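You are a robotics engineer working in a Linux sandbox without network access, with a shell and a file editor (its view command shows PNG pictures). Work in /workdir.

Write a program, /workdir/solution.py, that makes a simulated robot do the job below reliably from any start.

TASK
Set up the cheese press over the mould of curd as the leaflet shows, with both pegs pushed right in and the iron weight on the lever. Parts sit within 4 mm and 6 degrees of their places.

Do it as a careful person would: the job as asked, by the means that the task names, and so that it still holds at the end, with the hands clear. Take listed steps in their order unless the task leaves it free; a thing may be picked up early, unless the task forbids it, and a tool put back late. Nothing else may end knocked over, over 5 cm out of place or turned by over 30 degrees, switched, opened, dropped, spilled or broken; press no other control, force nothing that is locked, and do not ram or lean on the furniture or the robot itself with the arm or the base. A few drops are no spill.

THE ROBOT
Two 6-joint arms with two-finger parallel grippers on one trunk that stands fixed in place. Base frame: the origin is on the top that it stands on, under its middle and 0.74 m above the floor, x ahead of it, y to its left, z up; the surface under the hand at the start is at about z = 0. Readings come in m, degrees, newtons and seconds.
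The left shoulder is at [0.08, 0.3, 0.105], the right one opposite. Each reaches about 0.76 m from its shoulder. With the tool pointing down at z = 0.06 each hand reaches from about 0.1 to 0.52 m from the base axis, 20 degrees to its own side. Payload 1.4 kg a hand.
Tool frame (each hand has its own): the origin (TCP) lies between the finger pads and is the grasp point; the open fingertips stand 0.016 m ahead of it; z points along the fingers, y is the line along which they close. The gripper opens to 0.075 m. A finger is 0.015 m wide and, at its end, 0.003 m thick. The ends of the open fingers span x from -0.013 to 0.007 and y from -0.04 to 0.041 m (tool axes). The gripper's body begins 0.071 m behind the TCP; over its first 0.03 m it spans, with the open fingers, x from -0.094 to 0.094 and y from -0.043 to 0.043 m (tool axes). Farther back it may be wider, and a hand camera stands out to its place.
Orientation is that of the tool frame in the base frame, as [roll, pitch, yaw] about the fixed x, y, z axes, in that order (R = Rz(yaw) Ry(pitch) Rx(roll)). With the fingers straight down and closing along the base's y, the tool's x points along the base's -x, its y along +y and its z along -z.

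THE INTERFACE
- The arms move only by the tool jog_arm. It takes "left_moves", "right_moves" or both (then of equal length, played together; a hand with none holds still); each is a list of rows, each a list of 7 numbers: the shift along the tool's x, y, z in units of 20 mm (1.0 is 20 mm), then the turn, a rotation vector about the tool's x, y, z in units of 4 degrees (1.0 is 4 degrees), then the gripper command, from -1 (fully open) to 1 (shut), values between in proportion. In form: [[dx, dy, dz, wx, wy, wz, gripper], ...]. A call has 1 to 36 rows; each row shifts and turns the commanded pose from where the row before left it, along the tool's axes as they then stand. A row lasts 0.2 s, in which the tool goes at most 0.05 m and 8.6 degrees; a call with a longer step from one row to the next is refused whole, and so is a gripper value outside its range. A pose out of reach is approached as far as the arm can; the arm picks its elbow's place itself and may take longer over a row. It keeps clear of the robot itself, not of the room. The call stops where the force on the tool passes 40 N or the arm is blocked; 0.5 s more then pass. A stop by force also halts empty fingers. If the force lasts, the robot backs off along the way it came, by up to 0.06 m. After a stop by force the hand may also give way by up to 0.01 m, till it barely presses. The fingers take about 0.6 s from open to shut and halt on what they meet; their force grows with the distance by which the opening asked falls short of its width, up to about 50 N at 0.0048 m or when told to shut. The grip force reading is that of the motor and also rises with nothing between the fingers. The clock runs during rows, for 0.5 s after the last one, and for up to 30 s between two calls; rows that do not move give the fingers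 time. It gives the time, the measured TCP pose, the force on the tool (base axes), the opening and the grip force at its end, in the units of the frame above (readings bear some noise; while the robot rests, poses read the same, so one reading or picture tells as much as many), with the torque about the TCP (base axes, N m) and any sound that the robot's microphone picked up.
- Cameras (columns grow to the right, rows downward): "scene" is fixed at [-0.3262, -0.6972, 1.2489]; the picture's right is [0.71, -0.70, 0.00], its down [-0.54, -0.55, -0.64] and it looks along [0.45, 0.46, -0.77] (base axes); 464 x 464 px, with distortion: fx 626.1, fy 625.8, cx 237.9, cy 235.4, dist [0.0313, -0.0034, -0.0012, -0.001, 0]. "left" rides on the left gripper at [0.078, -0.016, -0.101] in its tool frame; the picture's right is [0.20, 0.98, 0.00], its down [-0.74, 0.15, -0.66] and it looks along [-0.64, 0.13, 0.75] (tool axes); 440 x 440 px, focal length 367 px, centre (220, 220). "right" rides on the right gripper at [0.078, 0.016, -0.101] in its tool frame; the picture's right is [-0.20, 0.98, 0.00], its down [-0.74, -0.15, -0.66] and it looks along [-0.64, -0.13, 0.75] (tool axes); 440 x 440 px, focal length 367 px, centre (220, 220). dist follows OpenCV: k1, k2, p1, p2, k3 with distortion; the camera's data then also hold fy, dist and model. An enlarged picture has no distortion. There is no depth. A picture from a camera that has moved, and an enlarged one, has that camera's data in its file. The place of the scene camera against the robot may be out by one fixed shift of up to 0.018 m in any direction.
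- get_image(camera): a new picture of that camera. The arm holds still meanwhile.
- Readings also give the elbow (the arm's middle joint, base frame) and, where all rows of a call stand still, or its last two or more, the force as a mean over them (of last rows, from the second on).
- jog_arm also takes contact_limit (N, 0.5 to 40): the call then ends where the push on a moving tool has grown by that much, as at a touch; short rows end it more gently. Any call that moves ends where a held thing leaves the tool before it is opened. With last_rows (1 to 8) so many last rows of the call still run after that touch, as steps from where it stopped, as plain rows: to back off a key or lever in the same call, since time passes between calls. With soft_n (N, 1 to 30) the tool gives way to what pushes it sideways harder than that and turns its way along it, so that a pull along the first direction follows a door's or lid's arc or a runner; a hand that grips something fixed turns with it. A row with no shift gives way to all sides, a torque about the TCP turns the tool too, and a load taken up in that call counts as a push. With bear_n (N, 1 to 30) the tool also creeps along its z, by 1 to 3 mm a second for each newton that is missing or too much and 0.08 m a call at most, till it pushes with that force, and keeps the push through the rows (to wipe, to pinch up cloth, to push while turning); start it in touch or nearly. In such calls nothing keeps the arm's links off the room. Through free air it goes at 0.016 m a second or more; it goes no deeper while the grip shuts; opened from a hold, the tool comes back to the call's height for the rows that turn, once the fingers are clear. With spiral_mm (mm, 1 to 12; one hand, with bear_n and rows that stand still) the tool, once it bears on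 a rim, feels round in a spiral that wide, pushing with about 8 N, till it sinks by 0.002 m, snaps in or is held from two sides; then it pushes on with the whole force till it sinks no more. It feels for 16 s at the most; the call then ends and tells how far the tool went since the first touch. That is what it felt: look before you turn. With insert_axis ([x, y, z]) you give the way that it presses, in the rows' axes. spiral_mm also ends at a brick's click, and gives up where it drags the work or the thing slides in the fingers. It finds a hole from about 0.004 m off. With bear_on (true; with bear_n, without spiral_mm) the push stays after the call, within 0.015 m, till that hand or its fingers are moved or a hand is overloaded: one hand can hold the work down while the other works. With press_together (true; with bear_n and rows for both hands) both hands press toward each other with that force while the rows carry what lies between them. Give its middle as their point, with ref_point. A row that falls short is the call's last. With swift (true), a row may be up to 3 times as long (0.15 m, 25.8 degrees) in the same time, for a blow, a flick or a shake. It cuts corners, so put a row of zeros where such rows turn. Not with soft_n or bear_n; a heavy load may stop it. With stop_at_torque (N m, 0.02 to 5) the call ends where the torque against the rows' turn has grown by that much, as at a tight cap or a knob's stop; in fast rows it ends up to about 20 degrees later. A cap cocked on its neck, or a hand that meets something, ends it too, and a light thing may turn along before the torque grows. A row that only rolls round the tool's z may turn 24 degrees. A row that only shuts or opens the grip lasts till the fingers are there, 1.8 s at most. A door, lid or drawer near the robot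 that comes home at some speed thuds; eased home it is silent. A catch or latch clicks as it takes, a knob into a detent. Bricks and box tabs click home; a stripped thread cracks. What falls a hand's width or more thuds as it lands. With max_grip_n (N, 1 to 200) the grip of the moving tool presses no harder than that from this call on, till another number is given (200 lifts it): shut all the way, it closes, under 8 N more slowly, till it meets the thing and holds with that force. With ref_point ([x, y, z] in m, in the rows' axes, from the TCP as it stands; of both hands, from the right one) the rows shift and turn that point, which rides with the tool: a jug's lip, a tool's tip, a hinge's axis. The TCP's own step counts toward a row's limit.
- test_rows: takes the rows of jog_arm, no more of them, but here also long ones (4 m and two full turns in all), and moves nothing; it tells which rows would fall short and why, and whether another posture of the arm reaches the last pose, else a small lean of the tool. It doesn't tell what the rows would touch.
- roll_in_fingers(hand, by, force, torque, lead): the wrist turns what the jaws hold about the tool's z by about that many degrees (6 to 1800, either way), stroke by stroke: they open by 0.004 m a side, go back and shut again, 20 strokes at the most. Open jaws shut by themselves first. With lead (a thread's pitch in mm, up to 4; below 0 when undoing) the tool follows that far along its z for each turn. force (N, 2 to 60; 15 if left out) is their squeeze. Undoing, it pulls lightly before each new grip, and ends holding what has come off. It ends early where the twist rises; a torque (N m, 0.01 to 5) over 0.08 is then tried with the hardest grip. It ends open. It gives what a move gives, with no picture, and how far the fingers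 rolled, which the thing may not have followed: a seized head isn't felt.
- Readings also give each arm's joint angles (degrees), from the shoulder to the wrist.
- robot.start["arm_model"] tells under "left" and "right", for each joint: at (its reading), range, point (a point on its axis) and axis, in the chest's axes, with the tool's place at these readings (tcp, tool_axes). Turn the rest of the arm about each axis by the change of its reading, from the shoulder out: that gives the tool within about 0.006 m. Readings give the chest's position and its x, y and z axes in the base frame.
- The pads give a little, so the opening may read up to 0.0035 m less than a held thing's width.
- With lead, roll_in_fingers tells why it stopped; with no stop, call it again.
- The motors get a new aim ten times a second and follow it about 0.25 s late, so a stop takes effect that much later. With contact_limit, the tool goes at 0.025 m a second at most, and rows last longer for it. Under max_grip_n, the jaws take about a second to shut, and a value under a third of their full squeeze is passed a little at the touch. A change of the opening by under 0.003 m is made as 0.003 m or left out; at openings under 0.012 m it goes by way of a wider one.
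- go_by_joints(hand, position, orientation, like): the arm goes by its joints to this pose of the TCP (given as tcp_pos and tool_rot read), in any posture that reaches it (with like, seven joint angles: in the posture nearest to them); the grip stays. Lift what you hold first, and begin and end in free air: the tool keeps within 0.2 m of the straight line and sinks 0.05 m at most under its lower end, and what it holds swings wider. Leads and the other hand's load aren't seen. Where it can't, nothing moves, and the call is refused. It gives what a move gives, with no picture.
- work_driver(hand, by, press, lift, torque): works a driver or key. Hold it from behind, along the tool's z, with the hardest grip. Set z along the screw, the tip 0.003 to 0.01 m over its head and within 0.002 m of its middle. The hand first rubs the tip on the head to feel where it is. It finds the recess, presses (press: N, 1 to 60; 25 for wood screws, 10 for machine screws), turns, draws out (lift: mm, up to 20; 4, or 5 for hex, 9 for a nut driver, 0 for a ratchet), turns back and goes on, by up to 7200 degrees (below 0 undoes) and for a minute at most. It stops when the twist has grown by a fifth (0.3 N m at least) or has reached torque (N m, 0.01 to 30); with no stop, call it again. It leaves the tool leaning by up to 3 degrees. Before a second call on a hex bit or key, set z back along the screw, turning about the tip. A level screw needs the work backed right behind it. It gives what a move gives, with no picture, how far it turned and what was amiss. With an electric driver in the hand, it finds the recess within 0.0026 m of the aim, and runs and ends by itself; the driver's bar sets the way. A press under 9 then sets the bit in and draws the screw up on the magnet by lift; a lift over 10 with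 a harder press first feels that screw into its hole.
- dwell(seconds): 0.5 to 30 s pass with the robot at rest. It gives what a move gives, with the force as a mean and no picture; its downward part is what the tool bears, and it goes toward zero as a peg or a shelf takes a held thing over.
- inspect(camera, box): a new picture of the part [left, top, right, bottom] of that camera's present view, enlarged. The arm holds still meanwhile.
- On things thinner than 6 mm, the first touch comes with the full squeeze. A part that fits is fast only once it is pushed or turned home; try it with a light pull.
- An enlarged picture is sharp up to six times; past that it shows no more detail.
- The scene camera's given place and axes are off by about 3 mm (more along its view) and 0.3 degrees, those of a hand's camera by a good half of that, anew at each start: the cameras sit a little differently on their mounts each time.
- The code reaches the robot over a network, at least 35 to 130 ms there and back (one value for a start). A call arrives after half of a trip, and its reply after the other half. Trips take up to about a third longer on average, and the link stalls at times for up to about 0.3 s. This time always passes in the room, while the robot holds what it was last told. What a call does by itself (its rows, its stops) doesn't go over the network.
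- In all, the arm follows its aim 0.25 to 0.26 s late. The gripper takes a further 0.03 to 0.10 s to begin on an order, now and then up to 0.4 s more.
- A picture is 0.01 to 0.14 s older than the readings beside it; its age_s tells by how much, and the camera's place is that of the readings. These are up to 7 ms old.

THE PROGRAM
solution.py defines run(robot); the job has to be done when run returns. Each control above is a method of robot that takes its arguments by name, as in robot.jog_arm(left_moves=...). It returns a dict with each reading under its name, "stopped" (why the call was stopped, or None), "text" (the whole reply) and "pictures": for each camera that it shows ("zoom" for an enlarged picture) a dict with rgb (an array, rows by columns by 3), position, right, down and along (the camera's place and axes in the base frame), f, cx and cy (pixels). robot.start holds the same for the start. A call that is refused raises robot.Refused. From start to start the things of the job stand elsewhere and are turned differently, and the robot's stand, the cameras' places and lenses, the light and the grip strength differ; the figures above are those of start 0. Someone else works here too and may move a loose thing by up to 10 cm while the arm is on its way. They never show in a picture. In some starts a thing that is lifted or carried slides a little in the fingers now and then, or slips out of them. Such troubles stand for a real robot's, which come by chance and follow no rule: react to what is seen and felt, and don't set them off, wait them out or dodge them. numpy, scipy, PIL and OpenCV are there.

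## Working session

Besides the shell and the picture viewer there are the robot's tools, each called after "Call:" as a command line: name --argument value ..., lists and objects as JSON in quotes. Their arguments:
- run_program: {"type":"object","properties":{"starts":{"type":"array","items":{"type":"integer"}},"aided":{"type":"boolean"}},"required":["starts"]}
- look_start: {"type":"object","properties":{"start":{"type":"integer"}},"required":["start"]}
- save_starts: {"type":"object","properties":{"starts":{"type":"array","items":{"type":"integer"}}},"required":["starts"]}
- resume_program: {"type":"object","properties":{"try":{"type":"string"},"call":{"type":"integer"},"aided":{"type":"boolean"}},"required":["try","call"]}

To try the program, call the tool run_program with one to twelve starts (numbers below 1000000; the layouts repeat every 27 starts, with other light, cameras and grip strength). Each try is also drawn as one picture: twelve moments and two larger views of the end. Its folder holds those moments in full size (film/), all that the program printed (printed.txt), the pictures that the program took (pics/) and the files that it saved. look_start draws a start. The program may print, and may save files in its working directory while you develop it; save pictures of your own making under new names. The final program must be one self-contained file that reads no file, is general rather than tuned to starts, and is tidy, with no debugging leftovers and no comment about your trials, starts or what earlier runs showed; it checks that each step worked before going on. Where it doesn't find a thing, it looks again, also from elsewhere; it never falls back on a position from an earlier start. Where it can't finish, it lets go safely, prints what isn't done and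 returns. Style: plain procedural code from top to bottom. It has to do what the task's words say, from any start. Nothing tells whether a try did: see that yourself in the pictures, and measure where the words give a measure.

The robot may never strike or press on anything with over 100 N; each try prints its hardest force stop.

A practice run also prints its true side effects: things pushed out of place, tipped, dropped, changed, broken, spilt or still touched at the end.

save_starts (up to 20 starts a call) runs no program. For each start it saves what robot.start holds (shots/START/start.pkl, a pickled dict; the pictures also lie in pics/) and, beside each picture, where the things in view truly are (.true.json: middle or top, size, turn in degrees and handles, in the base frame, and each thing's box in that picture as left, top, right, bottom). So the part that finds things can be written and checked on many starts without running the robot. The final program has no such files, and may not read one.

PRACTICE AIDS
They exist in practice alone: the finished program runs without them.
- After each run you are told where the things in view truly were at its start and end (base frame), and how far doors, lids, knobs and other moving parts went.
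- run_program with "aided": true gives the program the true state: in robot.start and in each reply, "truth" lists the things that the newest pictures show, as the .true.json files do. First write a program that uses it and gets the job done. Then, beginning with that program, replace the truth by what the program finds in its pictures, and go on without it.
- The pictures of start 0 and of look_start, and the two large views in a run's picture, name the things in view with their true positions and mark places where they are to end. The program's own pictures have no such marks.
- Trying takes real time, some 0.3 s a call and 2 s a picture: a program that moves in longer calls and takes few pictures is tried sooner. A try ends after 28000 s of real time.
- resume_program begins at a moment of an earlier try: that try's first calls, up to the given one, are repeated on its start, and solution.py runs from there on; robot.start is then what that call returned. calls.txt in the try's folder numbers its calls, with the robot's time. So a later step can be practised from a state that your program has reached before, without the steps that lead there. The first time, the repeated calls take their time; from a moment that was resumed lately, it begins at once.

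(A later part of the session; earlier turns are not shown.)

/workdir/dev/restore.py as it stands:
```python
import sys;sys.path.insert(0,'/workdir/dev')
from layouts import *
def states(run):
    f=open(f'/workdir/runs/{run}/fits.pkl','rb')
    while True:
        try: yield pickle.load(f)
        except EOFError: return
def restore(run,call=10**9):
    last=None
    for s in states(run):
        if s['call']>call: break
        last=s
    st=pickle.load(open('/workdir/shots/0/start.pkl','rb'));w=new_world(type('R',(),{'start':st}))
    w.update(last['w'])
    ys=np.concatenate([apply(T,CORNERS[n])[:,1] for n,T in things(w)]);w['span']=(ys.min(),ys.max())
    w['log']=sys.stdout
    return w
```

```bash
cd /workdir && cat src/p7_grasps.py
```

```text
# ---------------------------------------------------------------- choosing grasps

NEWTONS = {"base": 8.5, "dish": 1.0, "mould": 2.5, "follower": 0.5, "drilled post": 1.2,
           "plain post": 1.2, "long peg": 0.1, "rail": 0.8, "ram": 0.2, "lever": 0.7,
           "short peg": 0.1, "weight": 4.5}
BACKS = np.array([(length * np.sin(a * DEG), 0, -length * np.cos(a * DEG)) for a, length in
                  ((0, 0.07), (35, 0.07), (-35, 0.07), (70, 0.07), (-70, 0.07), (0, 0.04), (35, 0.04))])


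def symmetries(name):
    count = 24 if name in ROUND else {"ram": 4, "lever": 1, "base": 1}.get(name, 2)
    turns = spin(2, np.arange(count) * 2 * np.pi / count)
    if name in ("rail", "ram", "weight"):
        return np.vstack([turns, turns @ shift(z=2 * MIDDLE[name][2]) @ spin(0, np.pi)])
    return turns


def resting_pose(name):
    """How a thing lies when it is set down on the table."""
    if "peg" in name:
        tilt = (93.7 if name == "long peg" else 90) * DEG
        return shift(z=0.0089) @ spin(1, tilt) @ shift(z=0.003)
    if "post" in name or name == "ram":
        return shift(z=CORNERS[name][:, 0].max()) @ spin(1, np.pi / 2)
    return spin(1, 2.3 * DEG) @ shift(z=-0.0055) if name == "lever" else np.eye(4)


def pinch_places(name):
    """Rows of (point, closing axis, width, how far ahead of the TCP, merit), in mm."""
    if name in ("dish", "mould"):
        return [((0, 50.2, 12), 1, 4, 9, 1)] if name == "dish" else [((0, 40.1, 62), 1, 4, 7, 1)]
    if name == "base":
        return [((20, y, 39), 1, 44, 16, 1) for y in (-34, 34)]
    if name == "follower":
        return [((0, 0, 27), 1, 29.4, 7, 1), ((0, 29, 7), 2, 13.9, 8, 0.3)]
    if name == "weight":
        return [((0, 0, 17), 1, 50, 3, 1), ((0, 0, 22), 1, 50, 3, 0.9)]
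    if name == "ram":
        return [((0, 0, z), 1, 18, ahead, merit)
                for z, ahead, merit in ((70, 3, 1), (43, 7, 0.8), (43, 12, 0.7), (72, 12, 0.7))]
    if "peg" in name:
        shaft = [((0, 0, z), 1, 8, 8, 0.4) for z in ((25, 55) if name == "long peg" else (22,))]
        return [((0, 0, z), 1, 17.8, ahead, merit)
                for z, ahead, merit in ((-13, 5, 1), (-13, 10.5, 0.95), (-18, 8, 0.7), (-18, 12, 0.6))] + shaft
    if "post" in name:
        body = [(z, (29.3, 35.5), merit) for z, merit in ((60, 0.7), (95, 1), (130, 1))]
        neck = [(z, (23.7, 29.8), merit) for z, merit in ((172, 0.9), (195, 0.8))]
        return [((0, 0, z), axis, widths[axis], 4, merit)
                for z, widths, merit in body + neck for axis in (0, 1)]
    if name == "rail":
        return ([((x, 0, 8), 1, 48, 11, merit) for x, merit in ((0, 1), (25, 0.9), (50, 0.7), (88, 0.4))]
                + [((x, y, 7.9), 2, 15.7, 0, merit) for x, y, merit in ((36, 0, 0.9), (36, 12, 0.8))])
    return [((x, 0, 22.2), axis, (0, 12, 21.7)[axis], 6, 1 - abs(x - 15) / 200)
            for x in (-95, -60, -25, 0, 25, 55, 85) for axis in (1, 2)]


def grasp_table(name):
    """The tool poses in the thing's frame that pinch it and touch it nowhere else."""
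    rows = []
    for point, axis, width, ahead, merit in pinch_places(name):
        closing, across = np.eye(3)[axis], np.eye(3)[(axis + 1) % 3]
        for angle, sign in itertools.product(np.arange(36) * 10 * DEG, (1, -1)):
            if sign < 0 and name not in ("base", "dish", "mould", "lever", "rail") and axis < 2:
                continue
            G = axes(spin(axis, angle)[:3, :3] @ across, sign * closing, np.array(point) * MM)
            if name == "base" and G[2, 2] > -0.98:
                continue
            rows.append((G @ shift(min(3, 8.5 - ahead / 2) * MM, 0, -ahead * MM), width * MM, merit))
    G, width, merit = (np.array(column) for column in zip(*rows))
    opening = np.minimum(width + (0.036 if "post" in name else 0.024), OPEN)
    boxes = obstacles([(name, np.eye(4))])

    def clearance(T, gaps):
        return room_to_things(placed(T, np.array([closing_balls("left", g, g) for g in gaps])), boxes, NIMBLE)

    good = clearance(G, opening) > 0.006
    if name not in ("dish", "mould"):
        good &= clearance(G, width + 0.008) > 0
    backs = np.array([np.min([clearance(G @ shift(*share * back), opening)
                              for share in (0.08, 0.2, 0.4, 0.6, 0.8, 1)], 0) > 0.006 for back in BACKS]).T
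    good &= backs.any(1)
    table = {hand: np.array([closing_balls(hand, *gaps) for gaps in zip(opening[good], width[good])])
             for hand in HANDS}
    return dict(table, G=G[good], width=width[good], opening=opening[good], merit=merit[good],
                backs=backs[good])


GRASPS = {name: grasp_table(name) for name in NEWTONS}


def reach_score(w, hand, tools):
    """1 where the joints are well within their range, 0 or less where they are not."""
    q = reading_for(w, hand, tools, 1)
    stretch = np.nan_to_num(q[..., 2] - LOW[2] - 8 * DEG) / 2
    score = np.minimum((np.minimum(joint_room(q), stretch) - DEG) / (10 * DEG), 1)
    for posture in w["shunned"][hand]:
        score = np.where(abs(q - posture).max(-1) < 0.25, np.minimum(score, 0.3) / 4, score)
    return score


def all_told(*scores):
    """One score for several that all have to be good."""
    scores = np.array(np.broadcast_arrays(*scores))
    worth = 1 / (1 + (1 / np.clip(scores, 1e-6, 1) - 1).sum(0))
    return np.where(scores.min(0) > 0, worth, 0)


def rate(w, hand, name, stations, rows, ends=1):
    """Scores grasps that pass through the stations, and finds the way back that is free
    at the first station or two."""
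    table = GRASPS[name]
    space = dict(space_for(w, hand, name, alone=True), nimble=NIMBLE)

    def lowest(score, stations):
        for T in stations:
            live = np.flatnonzero(score > 0)
            score[live] = np.minimum(score[live], reach_score(w, hand, T[live]))
        for T in stations:
            live = np.flatnonzero(score > 0)
            if len(live):
                free = room(dict(space, balls=table[hand][rows[live]]), reading_for(w, hand, T[live], 1))
                score[live] = np.minimum(score[live], (free - 0.002) / 0.016)
        return score

    score = lowest(np.ones(len(rows)), stations)
    ways = np.full((len(BACKS), len(rows)), -1.0)
    for k, back in enumerate(BACKS):
        wanted = (score > 0) & table["backs"][rows, k] & (ways.max(0) < 0.85 * score)
        away = [T @ shift(*share * back) for T in stations[:ends] for share in (0.5, 1)]
        ways[k] = lowest(np.where(wanted, score, -1), away) * (1 - 0.06 * k)
    return ways.max(0), ways.argmax(0)


def swept(w, hand, name, rows, stations):
    """For each grasp, the balls of the arm and the hand at all of the stations."""
    return np.concatenate([np.concatenate([arm_balls(links(hand, reading_for(w, hand, T, 1))),
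                                           placed(T, GRASPS[name][hand][rows])], -2)
                           for T in stations], -2)


def with_backs(tools, back):
    return [moved(tools, share * np.einsum("nij,nj->ni", tools[:, :3, :3], BACKS[back]))
            for share in (0, 0.5, 1)]


def ratings(w, hand, name, poses, held=None, ends=1, company=None):
    """For each grasp, or the one held, that takes a thing through these poses: the best score,
    its symmetry and its way back. It has to leave room for one of the postures in company."""
    S = symmetries(name)
    G, rows = (held["G"], held["row"]) if held else (GRASPS[name]["G"], np.arange(len(GRASPS[name]["G"])))
    stations, all_rows = [(T @ S[:, None] @ G).reshape(-1, 4, 4) for T in poses], np.tile(rows, len(S))
    score, back = rate(w, hand, name, stations, all_rows, ends)
    live = np.flatnonzero(score > 0)
    if company is not None and len(live):
        balls = swept(w, hand, name, all_rows[live], [stations[0][live], stations[-1][live]])
        fits = [np.minimum(other["value"], room_between(balls, other["balls"]) / 0.025 - 0.4)
                for other in company]
        score[live] = np.minimum(score[live], np.max(fits + [np.zeros(len(live))], 0))
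    comfort = -abs(np.nan_to_num(joints_for(hand, stations[0]), nan=9) - PARK)[:, 4:].sum(1)
    best = np.where(score > 0, score + 0.05 * comfort, -9).reshape(len(S), -1).argmax(0)
    chosen = best * len(rows) + np.arange(len(rows))
    return {"score": score[chosen], "turn": S[best], "back": back[chosen], "G": G, "row": rows}


def chosen_grasp(hand, rating, k):
    return {"hand": hand, "G": rating["turn"][k] @ rating["G"][k], "row": rating["row"][k],
            "back": rating["back"][k]}


def sliding_grasps(w, name, start, goal, hands=HANDS, count=24):
    """Grasps that move a thing from one place to a near one without lifting it; the best first."""
    grasps = []
    for hand in hands:
        rating = ratings(w, hand, name, [start, goal, between(start, goal, 0.5)], None, 2)
        order, values = shortlist(w, name, rating, count)
        grasps += [dict(chosen_grasp(hand, rating, k), value=value) for k, value in zip(order, values)]
    return sorted(grasps, key=lambda grasp: -grasp["value"])


def strain(name, T, G):
    """The twist of a thing's weight about the line of the pads, as a share of what they bear."""
    tools = T @ G
    lever = (T[..., :3, :] @ np.r_[MIDDLE[name], 1]) - tools[..., :3, 3]
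    return NEWTONS[name] * abs((np.cross(lever, UP) * tools[..., :3, 1]).sum(-1)) / 0.15


def stations_for(w, name, in_air, count=1500):
    """Free poses for a thing: in the air between the arms, or on the table."""
    rng = w["rng"]
    if in_air:
        T = np.tile(np.eye(4), (count, 1, 1))
        T[:, :3, :3] = Rotation.random(len(T), random_state=rng).as_matrix()
        T = moved(T @ shift(*-MIDDLE[name]), rng.uniform((0.22, -0.25, 0.14), (0.58, 0.25, 0.42), (len(T), 3)))
    else:
        rest = resting_pose(name)
        T = spin(2, rng.uniform(0, 2 * np.pi, count)) @ moved(rest, -apply(rest, MIDDLE[name]) * [1, 1, 0])
        T = moved(T, rng.uniform((0.1, -0.55, 0), (0.6, 0.55, 0), (len(T), 3)))
    boxes, robot = obstacles(things(w, name)), np.vstack([TRUNK_BALLS, *map(stand_balls, HANDS)])
    free = []
    for some in np.array_split(T, count // 200):
        balls = placed(some, part_balls(name))
        inside = np.minimum(balls[..., 1] - w["span"][0], w["span"][1] - balls[..., 1]) + 0.02
        floor = (balls[..., 2] - balls[..., 3] if in_air else inside).min(1)
        free += [np.minimum.reduce([room_to_things(balls, boxes), room_between(balls, robot) + 0.01, floor])]
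    return T[np.concatenate(free) > (0.05 if in_air else 0.018)]


def shortlist(w, name, rating, count):
    value = rating["score"] * GRASPS[name]["merit"][rating["row"]]
    order = np.argsort(-value * w["rng"].uniform(0.4, 1, len(value)))[:count]
    return order[value[order] > 0], value[order][value[order] > 0]


def best_station(w, name, giver, first, taker, last, in_air):
    """The best pose and pair of grasps for passing a thing on, or None."""
    table, rng, S = GRASPS[name], w["rng"], symmetries(name)
    stations = stations_for(w, name, in_air)
    choices = []
    for hand, rating, turns, count in ((giver, first, S if name in ROUND else S[:1], 40), (taker, last, S, 110)):
        order, value = shortlist(w, name, rating, 40)
        if not len(order) or not len(stations):
            return None
        i, j = np.divmod(rng.permutation(len(order) * len(turns)), len(turns))
        G, rows = turns[j] @ rating["G"][order[i]], rating["row"][order[i]]
        balls = placed(stations[0] @ G, table[hand][rows])
        keep = np.flatnonzero(in_air | (((balls[..., 2] - balls[..., 3]) * NIMBLE).min(1) > 0.005))[:count]
        if not len(keep):
            return None
        value = all_told(reach_score(w, hand, stations[:, None] @ G[keep]), value[i[keep]])
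        value *= np.clip(1.2 - strain(name, stations[:, None], G[keep]), 0, 1)
        choices.append((order[i[keep]], G[keep], rows[keep], value))
    (one, G1, rows1, values1), (_, G2, rows2, values2) = choices
    total = np.minimum(values1[:, :, None], values2[:, None]) * (1 + values1[:, :, None] * values2[:, None]) / 2
    if in_air:
        apart = room_between(placed(G1, table[giver][rows1])[:, None], placed(G2, table[taker][rows2]))
        total = np.minimum(total, apart / 0.02 - 0.3)
    total = (total * rng.uniform(0.7, 1, total.shape)).reshape(len(stations), -1)
    k = np.argsort(-total.max(1))[:150]
    a, b = np.divmod(total[k].argmax(1), len(G2))
    T, heights = stations[k], (0,) if in_air else (0, 0.03)
    tools = T @ G1[a], T @ G2[b]
    (score1, back1), (score2, back2) = (
        rate(w, hand, name, [moved(tool, height * UP) for height in heights], rows)
        for hand, tool, rows in zip((giver, taker), tools, (rows1[a], rows2[b])))
    value = np.minimum(all_told(values1[k, a], values2[k, b]), all_told(score1, score2))
    if in_air:
        ways = [swept(w, hand, name, rows, with_backs(tool, back)) for hand, tool, rows, back
                in zip((giver, taker), tools, (rows1[a], rows2[b]), (back1, back2))]
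        count = ways[0].shape[1] // 3
        free = np.minimum(room_between(ways[0][:, :count], ways[1]), room_between(ways[0], ways[1][:, :count]))
        value = all_told(value, free / 0.02 - 0.3)
    n = np.nan_to_num(value, nan=-1).argmax()
    if not value[n] > 0:
        return None
    return {"value": value[n], "first": one[a[n]], "station": T[n], "G": G1[a[n]],
            "in air": in_air, "back": back1[n],
            "next": {"hand": taker, "G": G2[b[n]], "row": rows2[b[n]], "back": back2[n]}}


def holder_of(w, name):
    parent, _ = w["frames"].get(name, (None, None))
    return parent if parent in HANDS else None


def first_grasps(w, name, way_out):
    """For each hand that could carry a thing: the rating of the grasps that pick it up."""
    holder = holder_of(w, name)
    if holder:
        return {holder: {"score": np.ones(1), "G": inverse(w["frames"][name][1])[None],
                         "row": np.array([w["grasp"][holder]["row"]])}}
    return {hand: ratings(w, hand, name, way_out) for hand in HANDS if not w["held"][hand]}


def ways_to_pass(w, name, firsts, lasts):
    """Routes by way of one station."""
    routes = []
    for giver, taker, in_air in itertools.product(firsts, lasts, (False, True)):
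        if not in_air or (giver != taker and not stays_upright(w, name)):
            route = best_station(w, name, giver, firsts[giver], taker, lasts[taker], in_air)
            routes += [dict(route, hand=giver)] if route else []
    return routes


def ways_to_pass_twice(w, name, firsts, lasts):
    """The first legs of routes by way of two stations."""
    G = GRASPS[name]["G"]
    every = {hand: {"score": np.ones(len(G)), "G": G, "row": np.arange(len(G))} for hand in lasts}
    routes = []
    for second in ways_to_pass(w, name, every, lasts) + ways_to_pass(w, name, every, lasts):
        middle = {"score": np.array([second["value"]]), "G": second["G"][None], "row": np.array([second["first"]])}
        routes += ways_to_pass(w, name, firsts, {second["hand"]: middle})
    return [dict(route, value=route["value"] / 2) for route in routes]


def plan_route(w, name, way_out, way_in, company):
    """How a thing gets from the poses of its way out to those of its way in: in one grasp, or by
    way of stations. None if it can't."""
    holder, firsts = holder_of(w, name), first_grasps(w, name, way_out)
    lasts = {hand: ratings(w, hand, name, way_in, company=company[hand])
             for hand in HANDS if w["held"][hand] in (None, name)}
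    routes = []
    for hand, first in firsts.items():
        last = ratings(w, hand, name, way_in, first, company=company[hand]) if holder else lasts[hand]
        value = all_told(first["score"], last["score"]) * GRASPS[name]["merit"][last["row"]]
        k = (value * w["rng"].uniform(0.97, 1, len(value))).argmax()
        routes.append({"value": value[k] * (4 if holder else 2), "hand": hand, "first": k,
                       "station": None, "G": last["turn"][k] @ last["G"][k], "back": last["back"][k]})
    if max(route["value"] for route in routes) < 0.6:
        routes += ways_to_pass(w, name, firsts, lasts)
    if max(route["value"] for route in routes) < 0.1:
        routes += ways_to_pass_twice(w, name, firsts, lasts)
    route = max(routes, key=lambda route: route["value"])
    if route["value"] <= 0:
        return None
    if not holder:
        route["pick"] = chosen_grasp(route["hand"], firsts[route["hand"]], route["first"])
    return route


def routes_to_table(w, name, way_out, count=1500, height=0.0):
    """Routes that take a thing to a free place on the table in one grasp; the best first."""
    stations, routes = moved(stations_for(w, name, False, count)[:400], height * UP), {}
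    for hand, first in first_grasps(w, name, way_out).items():
        for k, worth in zip(*shortlist(w, name, first, 12)):
            pick = chosen_grasp(hand, first, k) if "turn" in first else None
            S = symmetries(name)
            turns = S[w["rng"].integers(len(S), size=len(stations))]
            G = np.array([pick["G"]] * len(stations)) if pick else turns @ first["G"][k]
            tools = stations @ G
            score, back = rate(w, hand, name, [tools, moved(tools, 0.04 * UP)], first["row"][[k] * len(tools)])
            value = all_told(score, worth)
            for n in np.flatnonzero(score > 0):
                if value[n] > routes.get(n, {"value": 0})["value"]:
                    routes[n] = {"value": value[n], "pick": pick, "station": stations[n], "G": G[n],
                                 "in air": False, "back": back[n]}
    return sorted(routes.values(), key=lambda route: -route["value"])
```

```bash
cd /workdir && grep -n "def rests" -A48 src/p8b_search.py; cat /tmp/ms.py; cat src/pz_dev.py | head -90
```

```text
30:def rests(name):
31-    """The ways in which a thing can lie on a flat top, the usual one first; long sides along x."""
32-    side, edge = spin(1, np.pi / 2), spin(0, np.pi / 2)
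33-    turns = [np.eye(4)]
34-    if "post" in name:
35-        turns += [side, edge @ side]
36-    elif name == "lever":
37-        turns += [spin(1, 2.3 * DEG), edge @ spin(2, 2.3 * DEG), inverse(edge) @ spin(2, -2.3 * DEG)]
38-    elif name in ("long peg", "short peg", "ram"):
39-        turns += [resting_pose(name)]
40-    elif name in ("rail", "weight", "follower", "mould"):
41-        turns += [spin(1, 134 * DEG) if name == "follower" else edge]
42-    poses = [grounded(name, T) for T in turns]
43-    if name == "lever":
44-        poses[0] = moved(poses[0], -0.0093 * UP)
45-    return poses
46-
47-
48-def leaning(name):
49-    """The ways in which a thing lies with one end on something."""
50-    poses = rests(name)[name not in UPRIGHT + ("rail",):][:2]
51-    return [grounded(name, spin(1, tilt * DEG) @ T) for T in poses for tilt in (-22, 22)]
52-
53-
54-def pixel_grid(view, step):
55-    return np.mgrid[2:view["size"] - 2:step, 2:view["size"] - 2:step].reshape(2, -1).T
56-
57-
58-def tinted(w, view):
59-    """Adds to a view its tones less those of the table."""
60-    camera, uv = where(w, CAMERAS[view["camera"]]), pixel_grid(view, 8)
61-    rays = rays_through(view, uv)
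62-    depth, stuff, _ = cast(seen_from(camera, scenery(w, view["camera"])), rays)
63-    off_middle = np.linalg.norm(apply(camera, rays * depth[:, None]) - (0.35, 0, 0), axis=1)
64-    u, v = uv[np.argsort(off_middle + 9 * (stuff != "table"))[:sum(stuff == "table") * 2 // 3 + 1]].T
65-    table = np.median(view["tones"][v, u], 0)
66-    return dict(view, tints=view["tones"] - np.clip(table, (0, -0.1, -0.05), (9, 0.22, 0.11)))
67-
68-
69-def likeness(tints, *stuffs):
70-    """How well colours suit any of these stuffs."""
71-    misses = [(((tints - TONES[stuff][0]) / TONES[stuff][1]) ** 2).sum(-1) for stuff in stuffs]
72-    return np.exp(-np.min(misses, 0) / 4)
73-
74-
75-def fresh_colour(view, name, known):
76-    """How well each pixel suits a thing; less where a known thing accounts for it as well."""
77-    colour, uv = likeness(view["tints"], SHAPES[name][0]["stuff"]), pixel_grid(view, 4)
78-    stuffs, usual = cast(known, rays_through(view, uv))[1], np.zeros(colour.shape, np.float32)
import sys,glob;sys.path.insert(0,'/workdir/dev')
from restore import *
np.set_printoptions(precision=1,suppress=True)
for d in sorted(glob.glob('/workdir/runs/02[356]_*')):
    run=d.split('/')[-1]
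    w=restore(run,10**9 ) if 0 else None
    S=[s for s in states(run)]
    idx=[i for i,s in enumerate(S) if s['w']['frames'].get('mould',('',))[0] in HANDS]
    if not idx: continue
    w=restore(run,S[idx[-1]]['call']);w.update(S[idx[-1]]['w'])
    hand=w['frames']['mould'][0];T0=inverse(where(w,'base'))@where(w,'mould');H0=inverse(where(w,'base'))@where(w,hand)
    radial=unit((H0-T0)[:3,3]*[1,1,0]);tang=np.cross(UP,radial);R=np.array([radial,tang,UP])
    seat=SEATS['mould'][1]
    out=[R@(T0-seat)[:3,3]*1000, R@T0[:3,2]/DEG*[1,1,0]]
    j=[i for i,s in enumerate(S) if i>idx[-1] and s['w']['frames']['follower'][0] in HANDS]
    for k in ([j[0],j[-1],min(j[-1]+40,len(S)-1),len(S)-1] if j else []):
        w.update(S[k]['w']);out.append((R@(inverse(where(w,'base'))@where(w,'mould')-seat)[:3,3]*1000)[:2])
    print(run[:3]+run[9:].ljust(3),'toolz',R@H0[:3,2],*out)
#DEV{
import sys, time, pickle, os
sys.path.insert(0, "/workdir/dev")
np.set_printoptions(precision=1, suppress=True, linewidth=170)


def note(w, *words):
    if "log" in w:
        print("%6.1f %5.0f" % (w.get("reply", {}).get("clock", 0), time.process_time()),
              *[round(x, 2) if isinstance(x, float) else x for x in words], file=w["log"], flush=True)


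def dev_reply(w, reply):
    if reply.get("clock", 0) > 2900:
        raise RuntimeError("dev time cap")
    if "log" in w:
        for t in reply.get("truth") or []:
            w["truth"][t["name"]] = t


def dev_fit(w, view, name, fit):
    if "log" not in w or fit is None:
        return
    bad = fit["worth"] < GOOD_FIT
    note(w, "   fit%s" % (" BAD" if bad else ""), w["calls"], view["camera"], name, "q%.2f s%.1f n%d" % (fit["quality"], fit["surprise"], fit["length"]), "slid %d" % fit["slid"] if fit["slid"] else "")
    pickle.dump({"call": w["calls"], "name": name, "camera": view["camera"], "f": view["f"], "centre": view["centre"], "pose": fit["pose"],
                 "quality": fit["quality"], "spread": relative(w, CAMERAS[view["camera"]], name)[2],
                 "w": {k: w[k] for k in ("frames", "q", "width", "errors", "load", "held")}}, w["fits"])
    w["fits"].flush()
    view.setdefault("raw", np.clip(view["rgb"], 0, 255).astype(np.uint8)[..., ::-1])
    img = view.setdefault("drawn", view["raw"].copy())
    uv = pixels(view, apply(fit["pose"] @ inverse(fit["about"]), fit["marks"]["X"]))
    for (u, v), m in zip(uv, fit["match"]):
        if 0 <= u < view["size"] - 1 and 0 <= v < view["size"] - 1:
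            img[int(round(v)), int(round(u))] = (0, 255, 0) if m > 0.4 else (255, 0, 255)
    os.makedirs("fits", exist_ok=True)
    cv2.imwrite("fits/%04d.png" % w["calls"], img)


def true_world(w):
    import truth
    P = truth.true_poses(list(w["truth"].values()), fixtures=False)
    return P


def dev_truth(w):
    if "cheese press base" not in w["truth"] or "base" not in w["frames"]:
        return
    P = true_world(w)
    B, b = inverse(P["base"]), inverse(where(w, "base"))
    note(w, "TRUTH base", P["base"][:3, 3] / MM, w["truth"]["cheese press base"]["yaw"], "believed", where(w, "base")[:3, 3] / MM)
    import truth
    for t in w["truth"].values():
        n = truth.NAMES.get(t["name"])
        if n in SEATS and n in w["frames"] and w["frames"][n][0] != "room":
            note(w, "TRUTH", n, apply(B, t["centre"]) / MM, t["yaw"], t["tilt"], t["foot_top_z"], "believed", apply(b @ where(w, n), MIDDLE[n]) / MM)


def dev_error(w, name):
    if not w.get("truth"):
        return ""
    P = dev_poses(w)
    A = where(w, name)
    out = []
    for other in (POSTS if name in POSTS else [name]):
        if other in P:
            S = spin(2, np.array([0, np.pi])) if name in ("peg block", "rack", "cradle") else np.eye(4)[None] if name == "leaflet" else symmetries(name)
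            S = spin(2, np.arange(36) * 10 * DEG) if name in POSTS and abs(A[2, 2]) < 0.5 else S
            out.append((np.linalg.norm(apply(A, MIDDLE[name]) - apply(P[other], MIDDLE[name])), min(gap(A @ s, P[other])[1] for s in S), other == name))
    if not out:
        return "?"
    far, turn, same = min(out)
    return "%s %.0fmm %.0fd%s" % ("ok" if far < 0.045 and turn < 15 * DEG else "WRONG", far / MM, turn / DEG, "" if same else " other")


def dev_weigh(w, view, name, fit, worth, support, tint, share):
    note(w, "   weigh", getattr(w["robot"], "w", {}).get("calls"), view["camera"], name, "%.2f = q%.2f e%.2f t%.2f n%d" % (worth, fit["quality"], support, tint, 100 * share), dev_error(w, name), "s%.1f" % fit["surprise"])


def dev_record(w, view, name):
    if "weighs" in w:
        T, _, spread = relative(w, CAMERAS[view["camera"]], name)
        small = {k: w[k] for k in ("frames", "q", "width", "errors", "load", "held", "block", "truth")}
        pickle.dump({"call": w["robot"].w["calls"], "name": name, "camera": view["camera"], "f": view["f"], "centre": view["centre"],
                     "table": (view["tones"] - view["tints"])[0, 0], "w": small, "spread": spread}, w["weighs"])
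        w["weighs"].flush()


class Counting:
    def __init__(self, w):
```

```bash
cd /workdir && grep -n "def homes" -A26 src/p8b_search.py; sed -n 90,156p src/pz_dev.py; grep -n "FRICTION\b\|STIFFNESS =" src/p1_geometry.py src/p3_paths.py | head; grep -n "def torques" -A14 src/p1_geometry.py
```

```text
213:def homes(w, name):
214-    """Drafts with a thing in each of the places that are made for it."""
215-    places = []
216-    if name == "cradle" and "lever" in w["frames"]:
217-        lever = where(w, "lever")
218-        heading = spin(2, np.arctan2(lever[1, 0], lever[0, 0]))
219-        places = [("room", shift(*lever[:2, 3]) @ heading, doubt((8, 1, 0.5), (0.2, 0.2, 1)))]
220-    elif name == "lever" and "cradle" in w["frames"]:
221-        places = [("room", where(w, "cradle") @ spin(2, turn), doubt((8, 1, 1), (0.5, 0.3, 1))) for turn in (0, np.pi)]
222-    elif name == "ram":
223-        places = [("rack", shift(x, 0, 0.004), doubt(1, 1.5)) for x in (0.07, 0, -0.07)]
224-    elif name in ("long peg", "short peg"):
225-        places = [("peg block", spin(2, turn) @ peg_seat(x, -45, 30), doubt((1, 1, 3), (2, 2, 0)))
226-                  for turn in (0, np.pi) for x in (-30, 30)]
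227-    if name == w["step"] and SEATS[name][0] in w["frames"]:
228-        anchor = SEATS[name][0]
229-        places.append((anchor, inverse(where(w, anchor)) @ seat_of(w, name), doubt(4, 2)))
230-    drafts = []
231-    for parent, T, spread in places:
232-        if parent == "room" or parent in w["frames"]:
233-            drafts.append(draft(w))
234-            set_frame(drafts[-1], name, parent, T, spread)
235-    return drafts
236-
237-
238-def guesses(w, view, name, level):
239-    """Weighs the places where a thing may be in a view: its homes, the table, the top of the
    def __init__(self, w):
        self.w, self.robot = w, w["robot"]

    def __getattr__(self, key):
        if key not in ("start", "Refused", "w"):
            self.w["calls"] += 1
        return getattr(self.robot, key)


def dev_begin(w):
    import truth
    w["robot"], w["fits"] = Counting(w), open("fits.pkl", "wb")
    w["weighs"] = open("weighs.pkl", "wb")
    w["log"], w["truth"], w["calls"] = open("log.txt", "w"), {}, 0
    for t in w["robot"].start.get("truth") or []:
        w["truth"][t["name"]] = t


def dev_poses(w):
    import truth
    P = truth.true_poses(list(w["truth"].values()))
    if "peg block" in P:
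        c = P["peg block"][:3, 3] - [-.111, .12, 0]
        P.setdefault("ram", shift(c[0], c[1], .004))
        P.setdefault("long peg", P["peg block"] @ shift(-.03, -.0448, .03) @ spin(0, -np.pi / 2))
        P.setdefault("short peg", P["peg block"] @ shift(.03, -.0448, .03) @ spin(0, -np.pi / 2))
    return P


def dev_place(w):
    P = dev_poses(w)
    for n, T in P.items():
        about = adjoint(pose(T[:3, :3].T))
        set_frame(w, n, "room", T, about @ doubt((3, 3, 0.7), (0.2, 0.2, 2)) @ about.T)


def dev_found(w):
    for name in SEARCH_ORDER:
        note(w, "FOUND", name, "%.2f" % w["faith"].get(name, 0), dev_error(w, name) if name in w["frames"] else "MISSING")
    return os.path.exists("/workdir/dev/DETECT_ONLY")


def dev_drop(w, hand, aims):
    name = w["held"][hand]
    if not name or not os.path.exists("/workdir/dev/DROP") or name in w.setdefault("dropped", []):
        return False
    w["dropped"].append(name)
    words = open("/workdir/dev/DROP").read().split()
    rng = np.random.default_rng(int(abs(w["robot"].start["left_tcp_pos"][0]) * 1e4) + len(w["dropped"]) + int(words[0][-1]))
    if rng.uniform() > float(words[0]) or name.split()[-1] in words[1:]:
        return False
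    k = max(int(len(aims) * rng.uniform(0.1, 0.8)), 1)
    send(w, hand, aims[:k])
    rows, _ = rows_for(w, hand, aims[k:k + 2])
    note(w, "INJECTED DROP", name, apply(where(w, name), MIDDLE[name]) / MM)
    take_in(w, w["robot"].jog_arm(**{hand + "_moves": [r[:6] + [-1] for r in rows] + [[0] * 6 + [-1]] * 3 + [[0] * 6 + [1]] * 5}))
    w["aim"][hand] = _
    snap(w, "scene")
    import truth
    note(w, "FELL", name, [(t["centre"], t["tilt"], t["foot_top_z"]) for t in w["truth"].values() if truth.NAMES.get(t["name"]) == name])
    return True


def dev_end(w):
    snap(w, "scene")
    dev_truth(w)
#DEV}
src/p1_geometry.py:98:STIFFNESS = np.array([80, 80, 80, 10, 10, 10])
src/p1_geometry.py:99:FRICTION = np.array([0.17, 0.28, 0.4, 0.3, 0.4, 0.33]) * DEG
153:def torques(hand, frames, point, force):
154-    """The joint torques of a force (room axes) at a point (tool axes)."""
155-    ways, pivots = joint_lines(hand, frames)
156-    at = frames[-1][..., :3, :] @ np.r_[point, 1]
157-    return (np.cross(at[..., None, :] - pivots, force) * ways).sum(-1)
158-
159-
160-def joint_room(q):
161-    """How far the joints are from their nearest end."""
162-    return np.nan_to_num(np.minimum(q - LOW, HIGH - q).min(-1), nan=-1.0)
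163-
164-
165-# ---------------------------------------------------------------- convex solids
166-
167-def loft(rings, stuff=None, cuts=(), at=np.eye(4), smooth=False):
```

```bash
cd /workdir && cat tools/events.sh; sh tools/events.sh 026 150 12 | head -90
```

```text
for d in runs/$1_*; do echo "== ${d#runs/} $(tail -1 $d/printed.txt | cut -c1-80)"; grep -a "CAUGHT\|BLOCKED\|LOST\|SEEK\|STOPPED\|SHORT\|GOAL\|GLIDE\|CHECK.*False\|RESULT.*False\|SHOVE\|STUCK\|slid 45\|FELL" $d/log.txt | grep -a -v "BAD" | cut -c1-7,14-${2:-70} | sed 's/  */ /g' | head -${3:-14} | tr '\n' ';'; echo; done
== 026_start16 The press is set up.
 116.2 fit 112 right lever q0.83 s1.1 n598 slid 45; 160.2 fit 118 left lever q0.69 s1.8 n405 slid 45; 209.0 fit 158 left base q0.60 s0.5 n741 slid 45; 556.0 CAUGHT drilled post; 902.1 RESULT long peg [ -0. 0.5 -50.1 0.2 0.3 0.1] False;1325.3 BLOCKED True 4.06;
== 026_start19 The press is set up.
 187.5 fit 200 left lever q0.78 s3.1 n726 slid 45; 203.3 fit 210 right lever q0.79 s2.0 n576 slid 45; 284.5 fit 247 right lever q0.77 s2.5 n840 slid 45; 570.5 fit 477 left lever q0.82 s2.0 n109 slid 45; 615.0 fit 510 right lever q0.70 s2.7 n312 slid 45; 666.7 fit 545 left lever q0.63 s1.6 n220 slid 45; 688.8 RESULT long peg [ -0.7 1.5 -51.2 1.7 0.6 -0.1] False; 830.9 fit 658 right lever q0.85 s2.6 n315 slid 45;
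== 026_start20 Not done: mould
 266.6 fit 202 left lever q0.83 s0.8 n789 slid 45; 749.8 RESULT long peg [ 0.1 0.7 -50.4 1. -0.3 0. ] False; 822.7 STOPPED stopped in row 7 (right hand): the held thing left the tool; the commanded pose is now the measured one; 822.7 LOST rail; 828.4 SEEK rail;1274.6 STUCK short peg;1277.1 STUCK short peg;1279.5 STUCK short peg;1282.0 STUCK short peg;1284.5 STUCK short peg;1447.5 BLOCKED True 4.32;1793.3 CHECK mould [ 1.5 -3.2 0.1 -0.2 -0. -0.1] False;
== 026_start23 The press is set up.
 467.4 SHORT right hand would fall short: row 5 (row 5: joint 4 at its end (1 is at the shoulder); short by 0.002 m and 3.0 degrees; no clear po; 467.4 SHORT right hand would fall short: row 7 (row 7: joint 4 at its end (1 is at the shoulder); short by 0.002 m and 3.0 degrees; no clear po; 467.4 SHORT right hand would fall short: row 7 (row 7: joint 4 at its end (1 is at the shoulder); short by 0.002 m and 3.0 degrees; no clear po; 467.4 SHORT right hand would fall short: row 7 (row 7: joint 4 at its end (1 is at the shoulder); short by 0.002 m and 3.0 degrees; no clear po; 842.4 BLOCKED False 1.14; 985.6 STOPPED stopped in row 13 (right hand): the held thing left the tool; the commanded pose is now the measured one; 985.6 LOST ram; 991.2 SEEK ram;1122.6 BLOCKED True 11.9;1139.9 BLOCKED True 4.37;1764.8 CAUGHT short peg;1779.5 CAUGHT short peg;
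== 026_start5 Not done: long peg, rail, ram, lever, short peg, weight
 560.8 CAUGHT plain post; 594.4 CAUGHT plain post; 673.4 BLOCKED True 9.57; 715.2 BLOCKED True 8.02; 760.2 BLOCKED True 8.76; 805.2 BLOCKED True 8.0; 848.6 BLOCKED True 7.85; 893.2 BLOCKED True 6.49; 935.0 BLOCKED True 6.28; 977.0 BLOCKED True 7.89;1021.0 BLOCKED True 8.58;1064.6 BLOCKED True 6.52;
== 026_start9 The press is set up.
 106.4 fit 108 scene lever q0.76 s2.4 n198 slid 45; 226.7 fit 173 left dish q0.89 s0.5 n861 slid 45; 770.3 RESULT long peg [ 0.2 1.3 -50.8 1.3 0. -0. ] False;1367.0 BLOCKED True 4.27;1460.0 GOAL not free right [nan nan nan nan nan nan];
```

```bash
cd /workdir && for r in 026_start20 026_start9; do echo == $r; awk '/PUT IN mould/{p=1} p{print} /RESULT follower/{if(p)exit}' runs/$r/log.txt | grep -a -v "   fit\|path\|arrived" | cut -c1-130 | head -48; done; python3 /tmp/ms.py
```

```text
== 026_start20
 311.7   256 PUT IN mould left [ 0.3 -0.2 -0.9] [40.3 16.7 86.4 53.4 89.8  2.2]
 319.6   258 line up mould [24.5  1.5] 1.24
 319.6   259 watch right ['dish', 'mould'] 40 1.24 [0.7 0.7 0.8]
 330.6   259 line up mould [17.5  0.9] 0.6
 330.6   261 watch right ['dish', 'mould'] 40 0.6 [0.5 0.5 0.5]
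 335.4   261 line up mould [18.9  0.2] 0.45
 335.4   261 drive [18.9  0.2] -5.0 [-0.9  1.4  5. ] 0.2
 336.8   261 drive [14.5  0.8] -3.7 [-0.5  0.7  3.7] 0.4
 338.0   261 drive [10.7  1.9] -1.8 [-0.1  0.3  1.8] 0.5
 339.1   261 drive [5.3 0.9] -0.8 [-0.   0.2  0.8] 0.2
 339.1   262 drive [5.3 0.7] -0.8 [-0.   0.2  0.8] 0.1
 340.5   262 drive [-1.3  0.8] -0.7 [-0.2 -0.   0.7] 0.1
 340.5   262 driven [-1.   0.8]
 346.4   262 RESULT mould [ 1.5 -2.2 -0.5  0.  -0.   0.1] True
 346.4   262 TRUTH base [351. -38.   0.] -89.0 believed [352.5 -33.3  -1.2]
 346.4   262 TRUTH dish [-54.   -1.1  55. ] 16.0 0 [0.046, 0.064] believed [-54.6  -0.6  54.9]
 346.4   262 TRUTH mould [-53.1  -3.1  86. ] 116.0 0 [0.05, 0.122] believed [-53.5  -2.2  85.6]
 346.4   262 TRUTH ram [413.8  99.8  47. ] -90.0 0 [0.004, 0.09] believed [414.7  95.7  47.6]
 346.4   262 TRUTH long peg [261.6 -23.6  30. ] -90.0 90 [0.021, 0.039] believed [260.9 -25.9  31.1]
 346.4   262 TRUTH short peg [321.3 -45.6  31. ] -90.0 93 [0.02, 0.041] believed [320.1 -48.9  31.9]
 346.4   264 ROUTE follower 1.72 0 0
 346.4   264 TAKE follower left [-5.  -1.3 32.6] [ 0.3  0.1 -0.9] 0
 359.9   264 at grasp 0.45 [ 0.5 -0.1 -0.4 -0.   0.4 -0.5] [ 1.  -0.1 -2.6]
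 361.4   264 at grasp 0.2 [ 0.2  0.2  0.6 -0.2  0.2 -0. ] [ 0.8 -0.2 -2. ]
 365.2   264 at grasp 0 [-0.8 -0.2 -0.9  0.4 -0.6 -0.1] [ 0.1  0.2 -0.4]
 367.1   264 closed 28.6 60.1
 369.5   264 lift [ 0.3  0.1  1.3 -0.2  0.1 -0. ] [-1.4  0.3  4.4] 28.6
 371.2   264 lift [ 0.2  0.1 -0.2  0.1 -0.1 -0. ] [-1.3  0.2  3.6] 28.6
 371.2   266 ROUTE follower 3.31 0 0
 371.2   266 PUT IN follower left [ 0.3 -0.1 -0.9] [ 47.9  16.7  82.7  58.9 101.2  37.5]
 382.2   267 line up follower [31.  1.] 1.14
 382.2   269 watch right ['mould', 'follower'] 40 1.14 [0.8 0.9 0.9]
 392.4   270 line up follower [27.5  0.4] 0.68
 392.4   271 watch right ['mould', 'follower'] 40 0.68 [0.5 0.6 0.6]
 400.6   272 line up follower [28.1  1.5] 0.65
 400.6   274 watch right ['mould', 'follower'] 40 0.65 [0.5 0.5 0.6]
 409.5   275 line up follower [30.7  0.7] 0.5
 409.5   275 drive [30.7  0.7] 0.6 [ 0.   0.1 -0.6] 0.4
 411.0   275 drive [24.5  0.3] 1.0 [ 0.5 -0.1 -1. ] 0.2
 412.2   275 drive [13.9  0.6] -1.2 [ 0.1 -0.1  1.2] 0.5
 412.2   275 drive [13.8  0.7] -1.2 [ 0.1 -0.1  1.2] 0.5
 413.6   275 drive [3.6 0.7] -2.7 [-0.4  0.2  2.7] 0.4
 414.6   275 drive [0.4 0.4] -2.7 [-0.3  0.1  2.7] 0.2
 414.6   276 driven [0.4 0.6]
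 420.4   276 RESULT follower [ 0.2 -0.4 -0.1 -0.1  0.1  0.2] True
== 026_start9
 314.3   172 PUT IN mould left [ 0.3 -0.6 -0.8] [ 71.5   4.1 108.7  26.8  91.9   4.7]
 322.0   173 line up mould [25.1  2.6] 0.97
 322.0   173 watch right ['dish', 'mould'] 0 0.97 []
 323.6   173 line up mould [18.9  0.5] 1.11
 323.6   173 watch right ['dish', 'mould'] 2 1.11 [0.9 1. ]
 333.1   174 line up mould [18.1  0.3] 0.59
 333.1   174 drive [18.1  0.3] -1.8 [0.1 0.6 1.8] 0.2
 334.5   174 drive [13.1  0.7] -1.2 [0.2 0.  1.2] 0.2
 335.6   174 drive [6.5 1. ] 2.1 [ 0.9 -1.6 -2.1] 0.4
 336.6   174 drive [6. 1.] 2.6 [ 1.1 -1.7 -2.6] 0.4
 337.6   174 drive [4.1 0.7] 2.9 [ 0.7 -1.4 -2.9] 0.3
 337.6   174 drive [4.6 1.4] 2.9 [ 0.7 -1.4 -2.9] 0.3
 338.9   174 drive [-0.2  0.8] 3.1 [ 0.4 -2.  -3.1] 0.2
 338.9   174 driven [-0.   0.4]
 344.8   175 RESULT mould [ 0.1 -0.  -0.   0.  -0.1  0.2] True
 344.8   175 TRUTH base [ 194. -148.    0.] -50.0 believed [ 200.7 -145.2   -0.5]
 344.8   175 TRUTH dish [-54.7   0.2  55. ] -117.0 0 [0.046, 0.064] believed [-54.7  -0.3  55. ]
 344.8   175 TRUTH mould [-55.4   0.8  86. ] -51.0 0 [0.05, 0.122] believed [-55.   -0.1  86. ]
 344.8   175 TRUTH ram [515.9 -88.3  47. ] -90.0 0 [0.004, 0.09] believed [517.2 -84.8  47.1]
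 344.8   175 TRUTH long peg [320.1 -88.4  30. ] -90.0 90 [0.021, 0.039] believed [321.7 -85.9  30.1]
 344.8   175 TRUTH short peg [ 352.5 -143.1   31. ] -90.0 93 [0.02, 0.041] believed [ 354.  -140.4   31.1]
 344.8   177 ROUTE follower 2.0 0 0
 344.8   177 TAKE follower left [-5.2  0.  32.6] [ 0.3 -0.  -0.9] 0
 361.4   177 at grasp 0.45 [ 0.9  0.3  0.2 -0.3  0.1 -0.1] [ 1.3  0.1 -4.5]
 362.9   177 at grasp 0.2 [-1.6  0.4 -0.4 -0.1 -0.   0.2] [ 1.4  0.  -4.3]
 366.5   177 at grasp 0 [ 0.8  0.3 -0.5  0.   0.1 -0.1] [ 2.6 -0.3 -6.8]
 368.5   177 closed 28.6 51.9
 370.9   177 lift [ 0.2 -0.5  0.1 -0.1  0.1  0.1] [-0.5  0.2  1.9] 28.6
 372.6   177 lift [-0.  -0.2  1.4  0.   0.1  0.1] [-0.9  0.1  3. ] 28.6
 372.6   178 ROUTE follower 4.0 0 0
 372.6   178 PUT IN follower left [ 0.1 -0.4 -0.9] [75.3 21.5 77.6 59.5 85.9 -5.3]
 384.3   179 line up follower [34.   1.9] 1.25
 384.3   180 watch right ['mould', 'follower'] 0 1.25 []
 388.2   180 line up follower [29.   1.1] 1.37
 388.2   180 watch right ['mould', 'follower'] 0 1.37 []
 391.9   180 line up follower [30.7  1.6] 1.4
 391.9   180 watch right ['mould', 'follower'] 0 1.4 []
 395.6   180 line up follower [28.2  0.2] 1.41
 395.6   180 watch right ['mould', 'follower'] 0 1.41 []
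 397.7   180 line up follower [28.7  0.2] 1.42
 397.7   180 drive [28.7  0.2] -0.9 [-0.2  0.2  0.9] 0.2
 398.9   180 drive [21.8  0.5] -1.2 [-0.1 -0.3  1.2] 0.5
 400.1   180 drive [10.2  0.6] -2.3 [-0.1  0.1  2.3] 0.4
 400.1   180 drive [10.2  0.6] -2.3 [-0.1  0.1  2.3] 0.4
 401.3   180 drive [4.  0.3] -2.1 [-0.1  0.3  2.1] 0.2
 402.3   180 drive [0.6 0.9] -1.2 [-0.2  0.1  1.2] 0.2
 402.3   181 driven [0.6 0.9]
 407.8   181 RESULT follower [-0.9 -0.6  0.7 -0.  -0.1  0.1] True
02311  toolz [-0.1 -0.6 -0.8] [ 0.6 -0.4  0.2] [-0.2 -0.   0. ] [ 0.6 -0.3] [ 0.6 -0.3] [ 0.5 -0.3] [ 0.3 -0.3]
02317  toolz [-0.  -0.3 -0.9] [ 0.2 -0.6  0.4] [-0.1 -0.1  0. ] [ 0.5 -0.5] [ 0.5 -0.5] [ 0.5 -0.5] [ 0.5 -0.5]
02333  toolz [-0.1 -0.6 -0.8] [-0.5 -1.3  1.4] [0.  0.3 0. ] [-0.9 -0.2] [-1.  -0.1] [-1.  -0.1] [-0.9 -0. ]
0234   toolz [-0.  -0.3 -0.9] [ 0.  -0.3  1.6] [-0.  -0.1  0. ] [0.3 0.2] [0.3 0.4] [0.3 0.3] [0.3 0.4]
02341  toolz [-0.  -0.6 -0.8] [ 0.7 -0.5  1.5] [-0.2  0.3  0. ] [0.7 0.2] [ 0.5 -0.3] [ 0.5 -0.3] [ 0.2 -0.5]
0237   toolz [-0.  -0.3 -0.9] [-0.  -0.8  0.1] [ 0.  -0.2  0. ] [-0.1 -1.1] [-0.1 -1.1] [-0.2 -1.1] [-0.2 -1.1]
0250   toolz [-0.   0.7 -0.8] [ 0.4 -0.3 -0.3] [-0.1  0.1  0. ] [0.1 0.2] [0.2 0.4] [0.2 0.4] [ 0.3 -0.1]
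02510  toolz [-0.   0.5 -0.9] [ 0.1 -0.3  0.1] [-0.   0.2  0. ] [ 0.1 -0.1] [0.2 0. ] [0.2 0. ] [0.4 0.2]
02513  toolz [ 0.  -0.4 -0.9] [-0.4  0.5  0.9] [ 0.1 -0.1  0. ] [-0.9  1.2] [-0.9  1.1] [-0.9  1.1] [-0.5  1.5]
02533  toolz [-0.  -0.5 -0.9] [-0.2 -0.1 -0.1] [-0.  -0.4  0. ] [-0.1  0.6] [-0.1  0.3] [-0.1  0.4] [-0.   0.7]
0255   toolz [-0.  -0.5 -0.9] [ 0.  -0.   0.5] [-0.2 -0.3  0. ] [-1.  -0.6] [-0.8 -0.5] [-0.8 -0.4] [-1.  -0.3]
0259   toolz [-0.   0.5 -0.9] [0.2 1.2 0.1] [-0.  0.  0.] [0.8 2.3] [0.9 1.7] [1.1 1.9] [1.4 2.7]
02616  toolz [-0.   0.5 -0.9] [1.5 0.2 0.1] [-0.  0.  0.] [2.2 1.2] [2.2 1.1] [2.2 1.1] [2. 1.]
02619  toolz [ 0.   0.5 -0.9] [0.  0.5 2.1] [ 0. -0.  0.] [ 1.  -1.9] [ 0.9 -2.2] [ 0.9 -2.1] [ 1.1 -2.6]
02620  toolz [-0.  -0.3 -0.9] [ 0.3  0.7 -1. ] [-0.  -0.1  0. ] [-2.5  0.7] [-2.8  0.8] [-2.9  0.8] [-3.2  1.5]
02623  toolz [-0.  -0.6 -0.8] [-0.9  0.3 -0.6] [ 0.1 -0.1  0. ] [-1.   0.5] [-1.4  0.3] [-1.4  0.2] [-1.4 -0.2]
0265   toolz [-0.1  0.6 -0.8] [ 0.3 -1.   1.6] [0.2 0.  0. ] [ 0.3 -1.3] [ 0.6 -1.5] [ 0.6 -1.5] [ 0.8 -1.7]
0269   toolz [-0.1 -0.6 -0.8] [-0.4 -0.2 -0. ] [ 0.1 -0.   0. ] [ 0.  -0.1] [ 0.  -0.1] [-2.7  0.7] [-2.6  1. ]
```

```bash
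cd /workdir && for r in 026_start16 026_start20 026_start23 026_start9; do grep -a -B6 "BLOCKED" runs/$r/log.txt | grep -a -v "   fit\|path" | cut -c1-150; done; grep -a -B22 "CAUGHT short" runs/026_start23/log.txt | grep -a "drive\|CAUGHT\|LEVEL" | cut -c1-130 | head -30
```

```text
1319.9   257 at grasp 0.45 [-1.3  1.   0.7  0.2  0.1 -0.3] [-0.3 -0.4 -0.1]
1321.5   257 at grasp 0.2 [-0.4  1.8 -0.4 -0.  -0.1  0. ] [ 0.8  0.3 -0.2]
1325.3   257 at grasp 0 [ 2.  -3.  -2.   0.  -0.2  0.7] [-0.2 -0.3 -0.6]
1325.3   257 BLOCKED True 4.06
1443.3   471 at grasp 0.45 [ 0.1 -0.2  0.5  0.  -0.2  0.1] [ 1.  -0.3 -0.3]
1446.3   471 at grasp 0.2 [ 0.9  0.8  1.2 -0.   0.4  0. ] [0.1 0.1 1. ]
1447.5   471 at grasp 0 [ 2.2 -0.8 -3.6  0.   0.4  0.6] [ 5.8 -5.2 -9.8]
1447.5   471 BLOCKED True 4.32
 842.4   329 at grasp 0.45 [ 0.6 -1.   0.1  0.2 -0.  -0.1] [ 1.5 -2.5 -0. ]
 842.4   329 BLOCKED False 1.14
--
1118.3   369 at grasp 0.45 [ 0.7  0.   0.8 -0.1  0.1  0.3] [-0.4  0.   1.3]
1120.6   369 at grasp 0.2 [ 1.1  1.1 -0.1 -0.1  0.6  0.2] [0.5 1.6 0.1]
1122.6   369 at grasp 0 [ 7.1  1.1 -9.4  0.8  1.7  1.1] [ 1.7  4.4 -7.6]
1122.6   369 BLOCKED True 11.9
--
1133.3   372 at grasp 0.45 [-0.5  0.9  0.3 -0.  -0.1  0.2] [-0.4 -0.2  3.3]
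1136.4   372 at grasp 0.2 [ 0.3  0.1  1.7 -0.1  0.2  0.1] [-0.7  0.1  0.9]
1139.9   372 at grasp 0 [ 0.9  1.8  3.9 -0.1 -0.3  0.3] [-0.3 -0.   0.5]
1139.9   372 BLOCKED True 4.37
1359.7   319 at grasp 0.45 [ 1.5  0.9  1.9 -0.3  0.1 -0.2] [0.9 0.1 0.8]
1363.4   319 at grasp 0.2 [ 3.   0.3  1.7 -0.2  0.4  0.3] [ 0.8 -0.8  3.1]
1367.0   319 at grasp 0 [ 3.1  0.8  2.9 -0.   0.1  0.3] [0.8 0.1 1. ]
1367.0   319 BLOCKED True 4.27
1746.8   533 LEVEL [-0.6 -0.7  6. ] [ 0.1  4.8 -0.1] [-0.2 -0.3  0.5]
1750.5   533 LEVEL [-0.2 -0.8 -0.5] [-0.  -0.2  0.2] [-0.8 -0.5  1.1]
1761.0   534 drive [41.4  0.4] -2.4 [-2.8  4.5  0.1] 0.1
1762.4   534 drive [35.9  2.2] 2.8 [ 3.1 -4.4  0.3] 0.3
1763.6   534 drive [30.4  1. ] 2.0 [ 2.2 -3.2  0.4] 0.2
1764.8   534 drive [25.9  0.3] 3.5 [ 3.9 -5.4  0.7] 0.2
1764.8   534 CAUGHT short peg
1772.9   535 LEVEL [ 0.2 -0.7  0.4] [ 0.1 -0.2  0.2] [-0.3 -0.1  1.1]
1778.1   535 drive [41.9  0.7] 0.4 [ 0.4 -0.3  0.3] 0.4
1779.5   535 drive [36.8  0.9] 3.5 [ 3.9 -5.3  0.4] 0.3
1779.5   535 CAUGHT short peg
1790.3   536 LEVEL [ 0.5 -0.6  0.5] [ 0.2 -0.3  0.2] [0.3 0.3 1.2]
1794.2   536 drive [42.7  0.3] 2.1 [ 2.3 -2.9  0.4] 0.3
1795.6   536 drive [36.4  1. ] 2.0 [ 2.3 -3.2  0.5] 0.3
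1796.8   536 drive [31.5  1.4] 2.1 [ 2.4 -3.2  0.4] 0.2
1798.0   536 drive [26.3  0.7] 2.8 [ 3.2 -4.5  0.5] 0.1
1799.2   536 drive [22.3  0.5] 3.8 [ 4.2 -5.6  0.6] 0.2
1799.2   536 CAUGHT short peg
1863.7   551 LEVEL [-0.6 -0.  -0.5] [-0.1 -0.7  0.5] [-4.9 -2.9 -0.2]
1875.1   552 drive [41.4  0.4] -1.4 [-1.5  1.7  0.9] 0.2
1876.5   552 drive [36.   1.7] 2.6 [ 3.  -4.2 -0.4] 0.2
1877.7   552 drive [30.4  0.9] 2.0 [ 2.3 -3.5 -0.1] 0.2
1878.8   552 drive [25.1  0.4] 2.0 [ 2.3 -3.2  0.3] 0.3
1879.8   552 drive [20.7  0.2] 3.2 [ 3.6 -5.   0.1] 0.2
1879.8   552 CAUGHT short peg
1898.6   553 LEVEL [0.2 0.3 0.3] [ 0.4 -1.   0.3] [-4.  -2.2 -0.1]
1905.1   553 drive [41.1  0.3] -0.0 [-0.  -0.1  0.3] 0.2
1906.5   553 drive [36.4  2.9] 1.8 [ 2.  -2.5 -0.3] 0.5
1907.7   553 drive [35.1  3.2] 2.6 [ 2.8 -2.5 -0.3] 1.3
1908.7   553 drive [35.1  3.1] 1.9 [ 1.9 -0.8  0. ] 1.0
```

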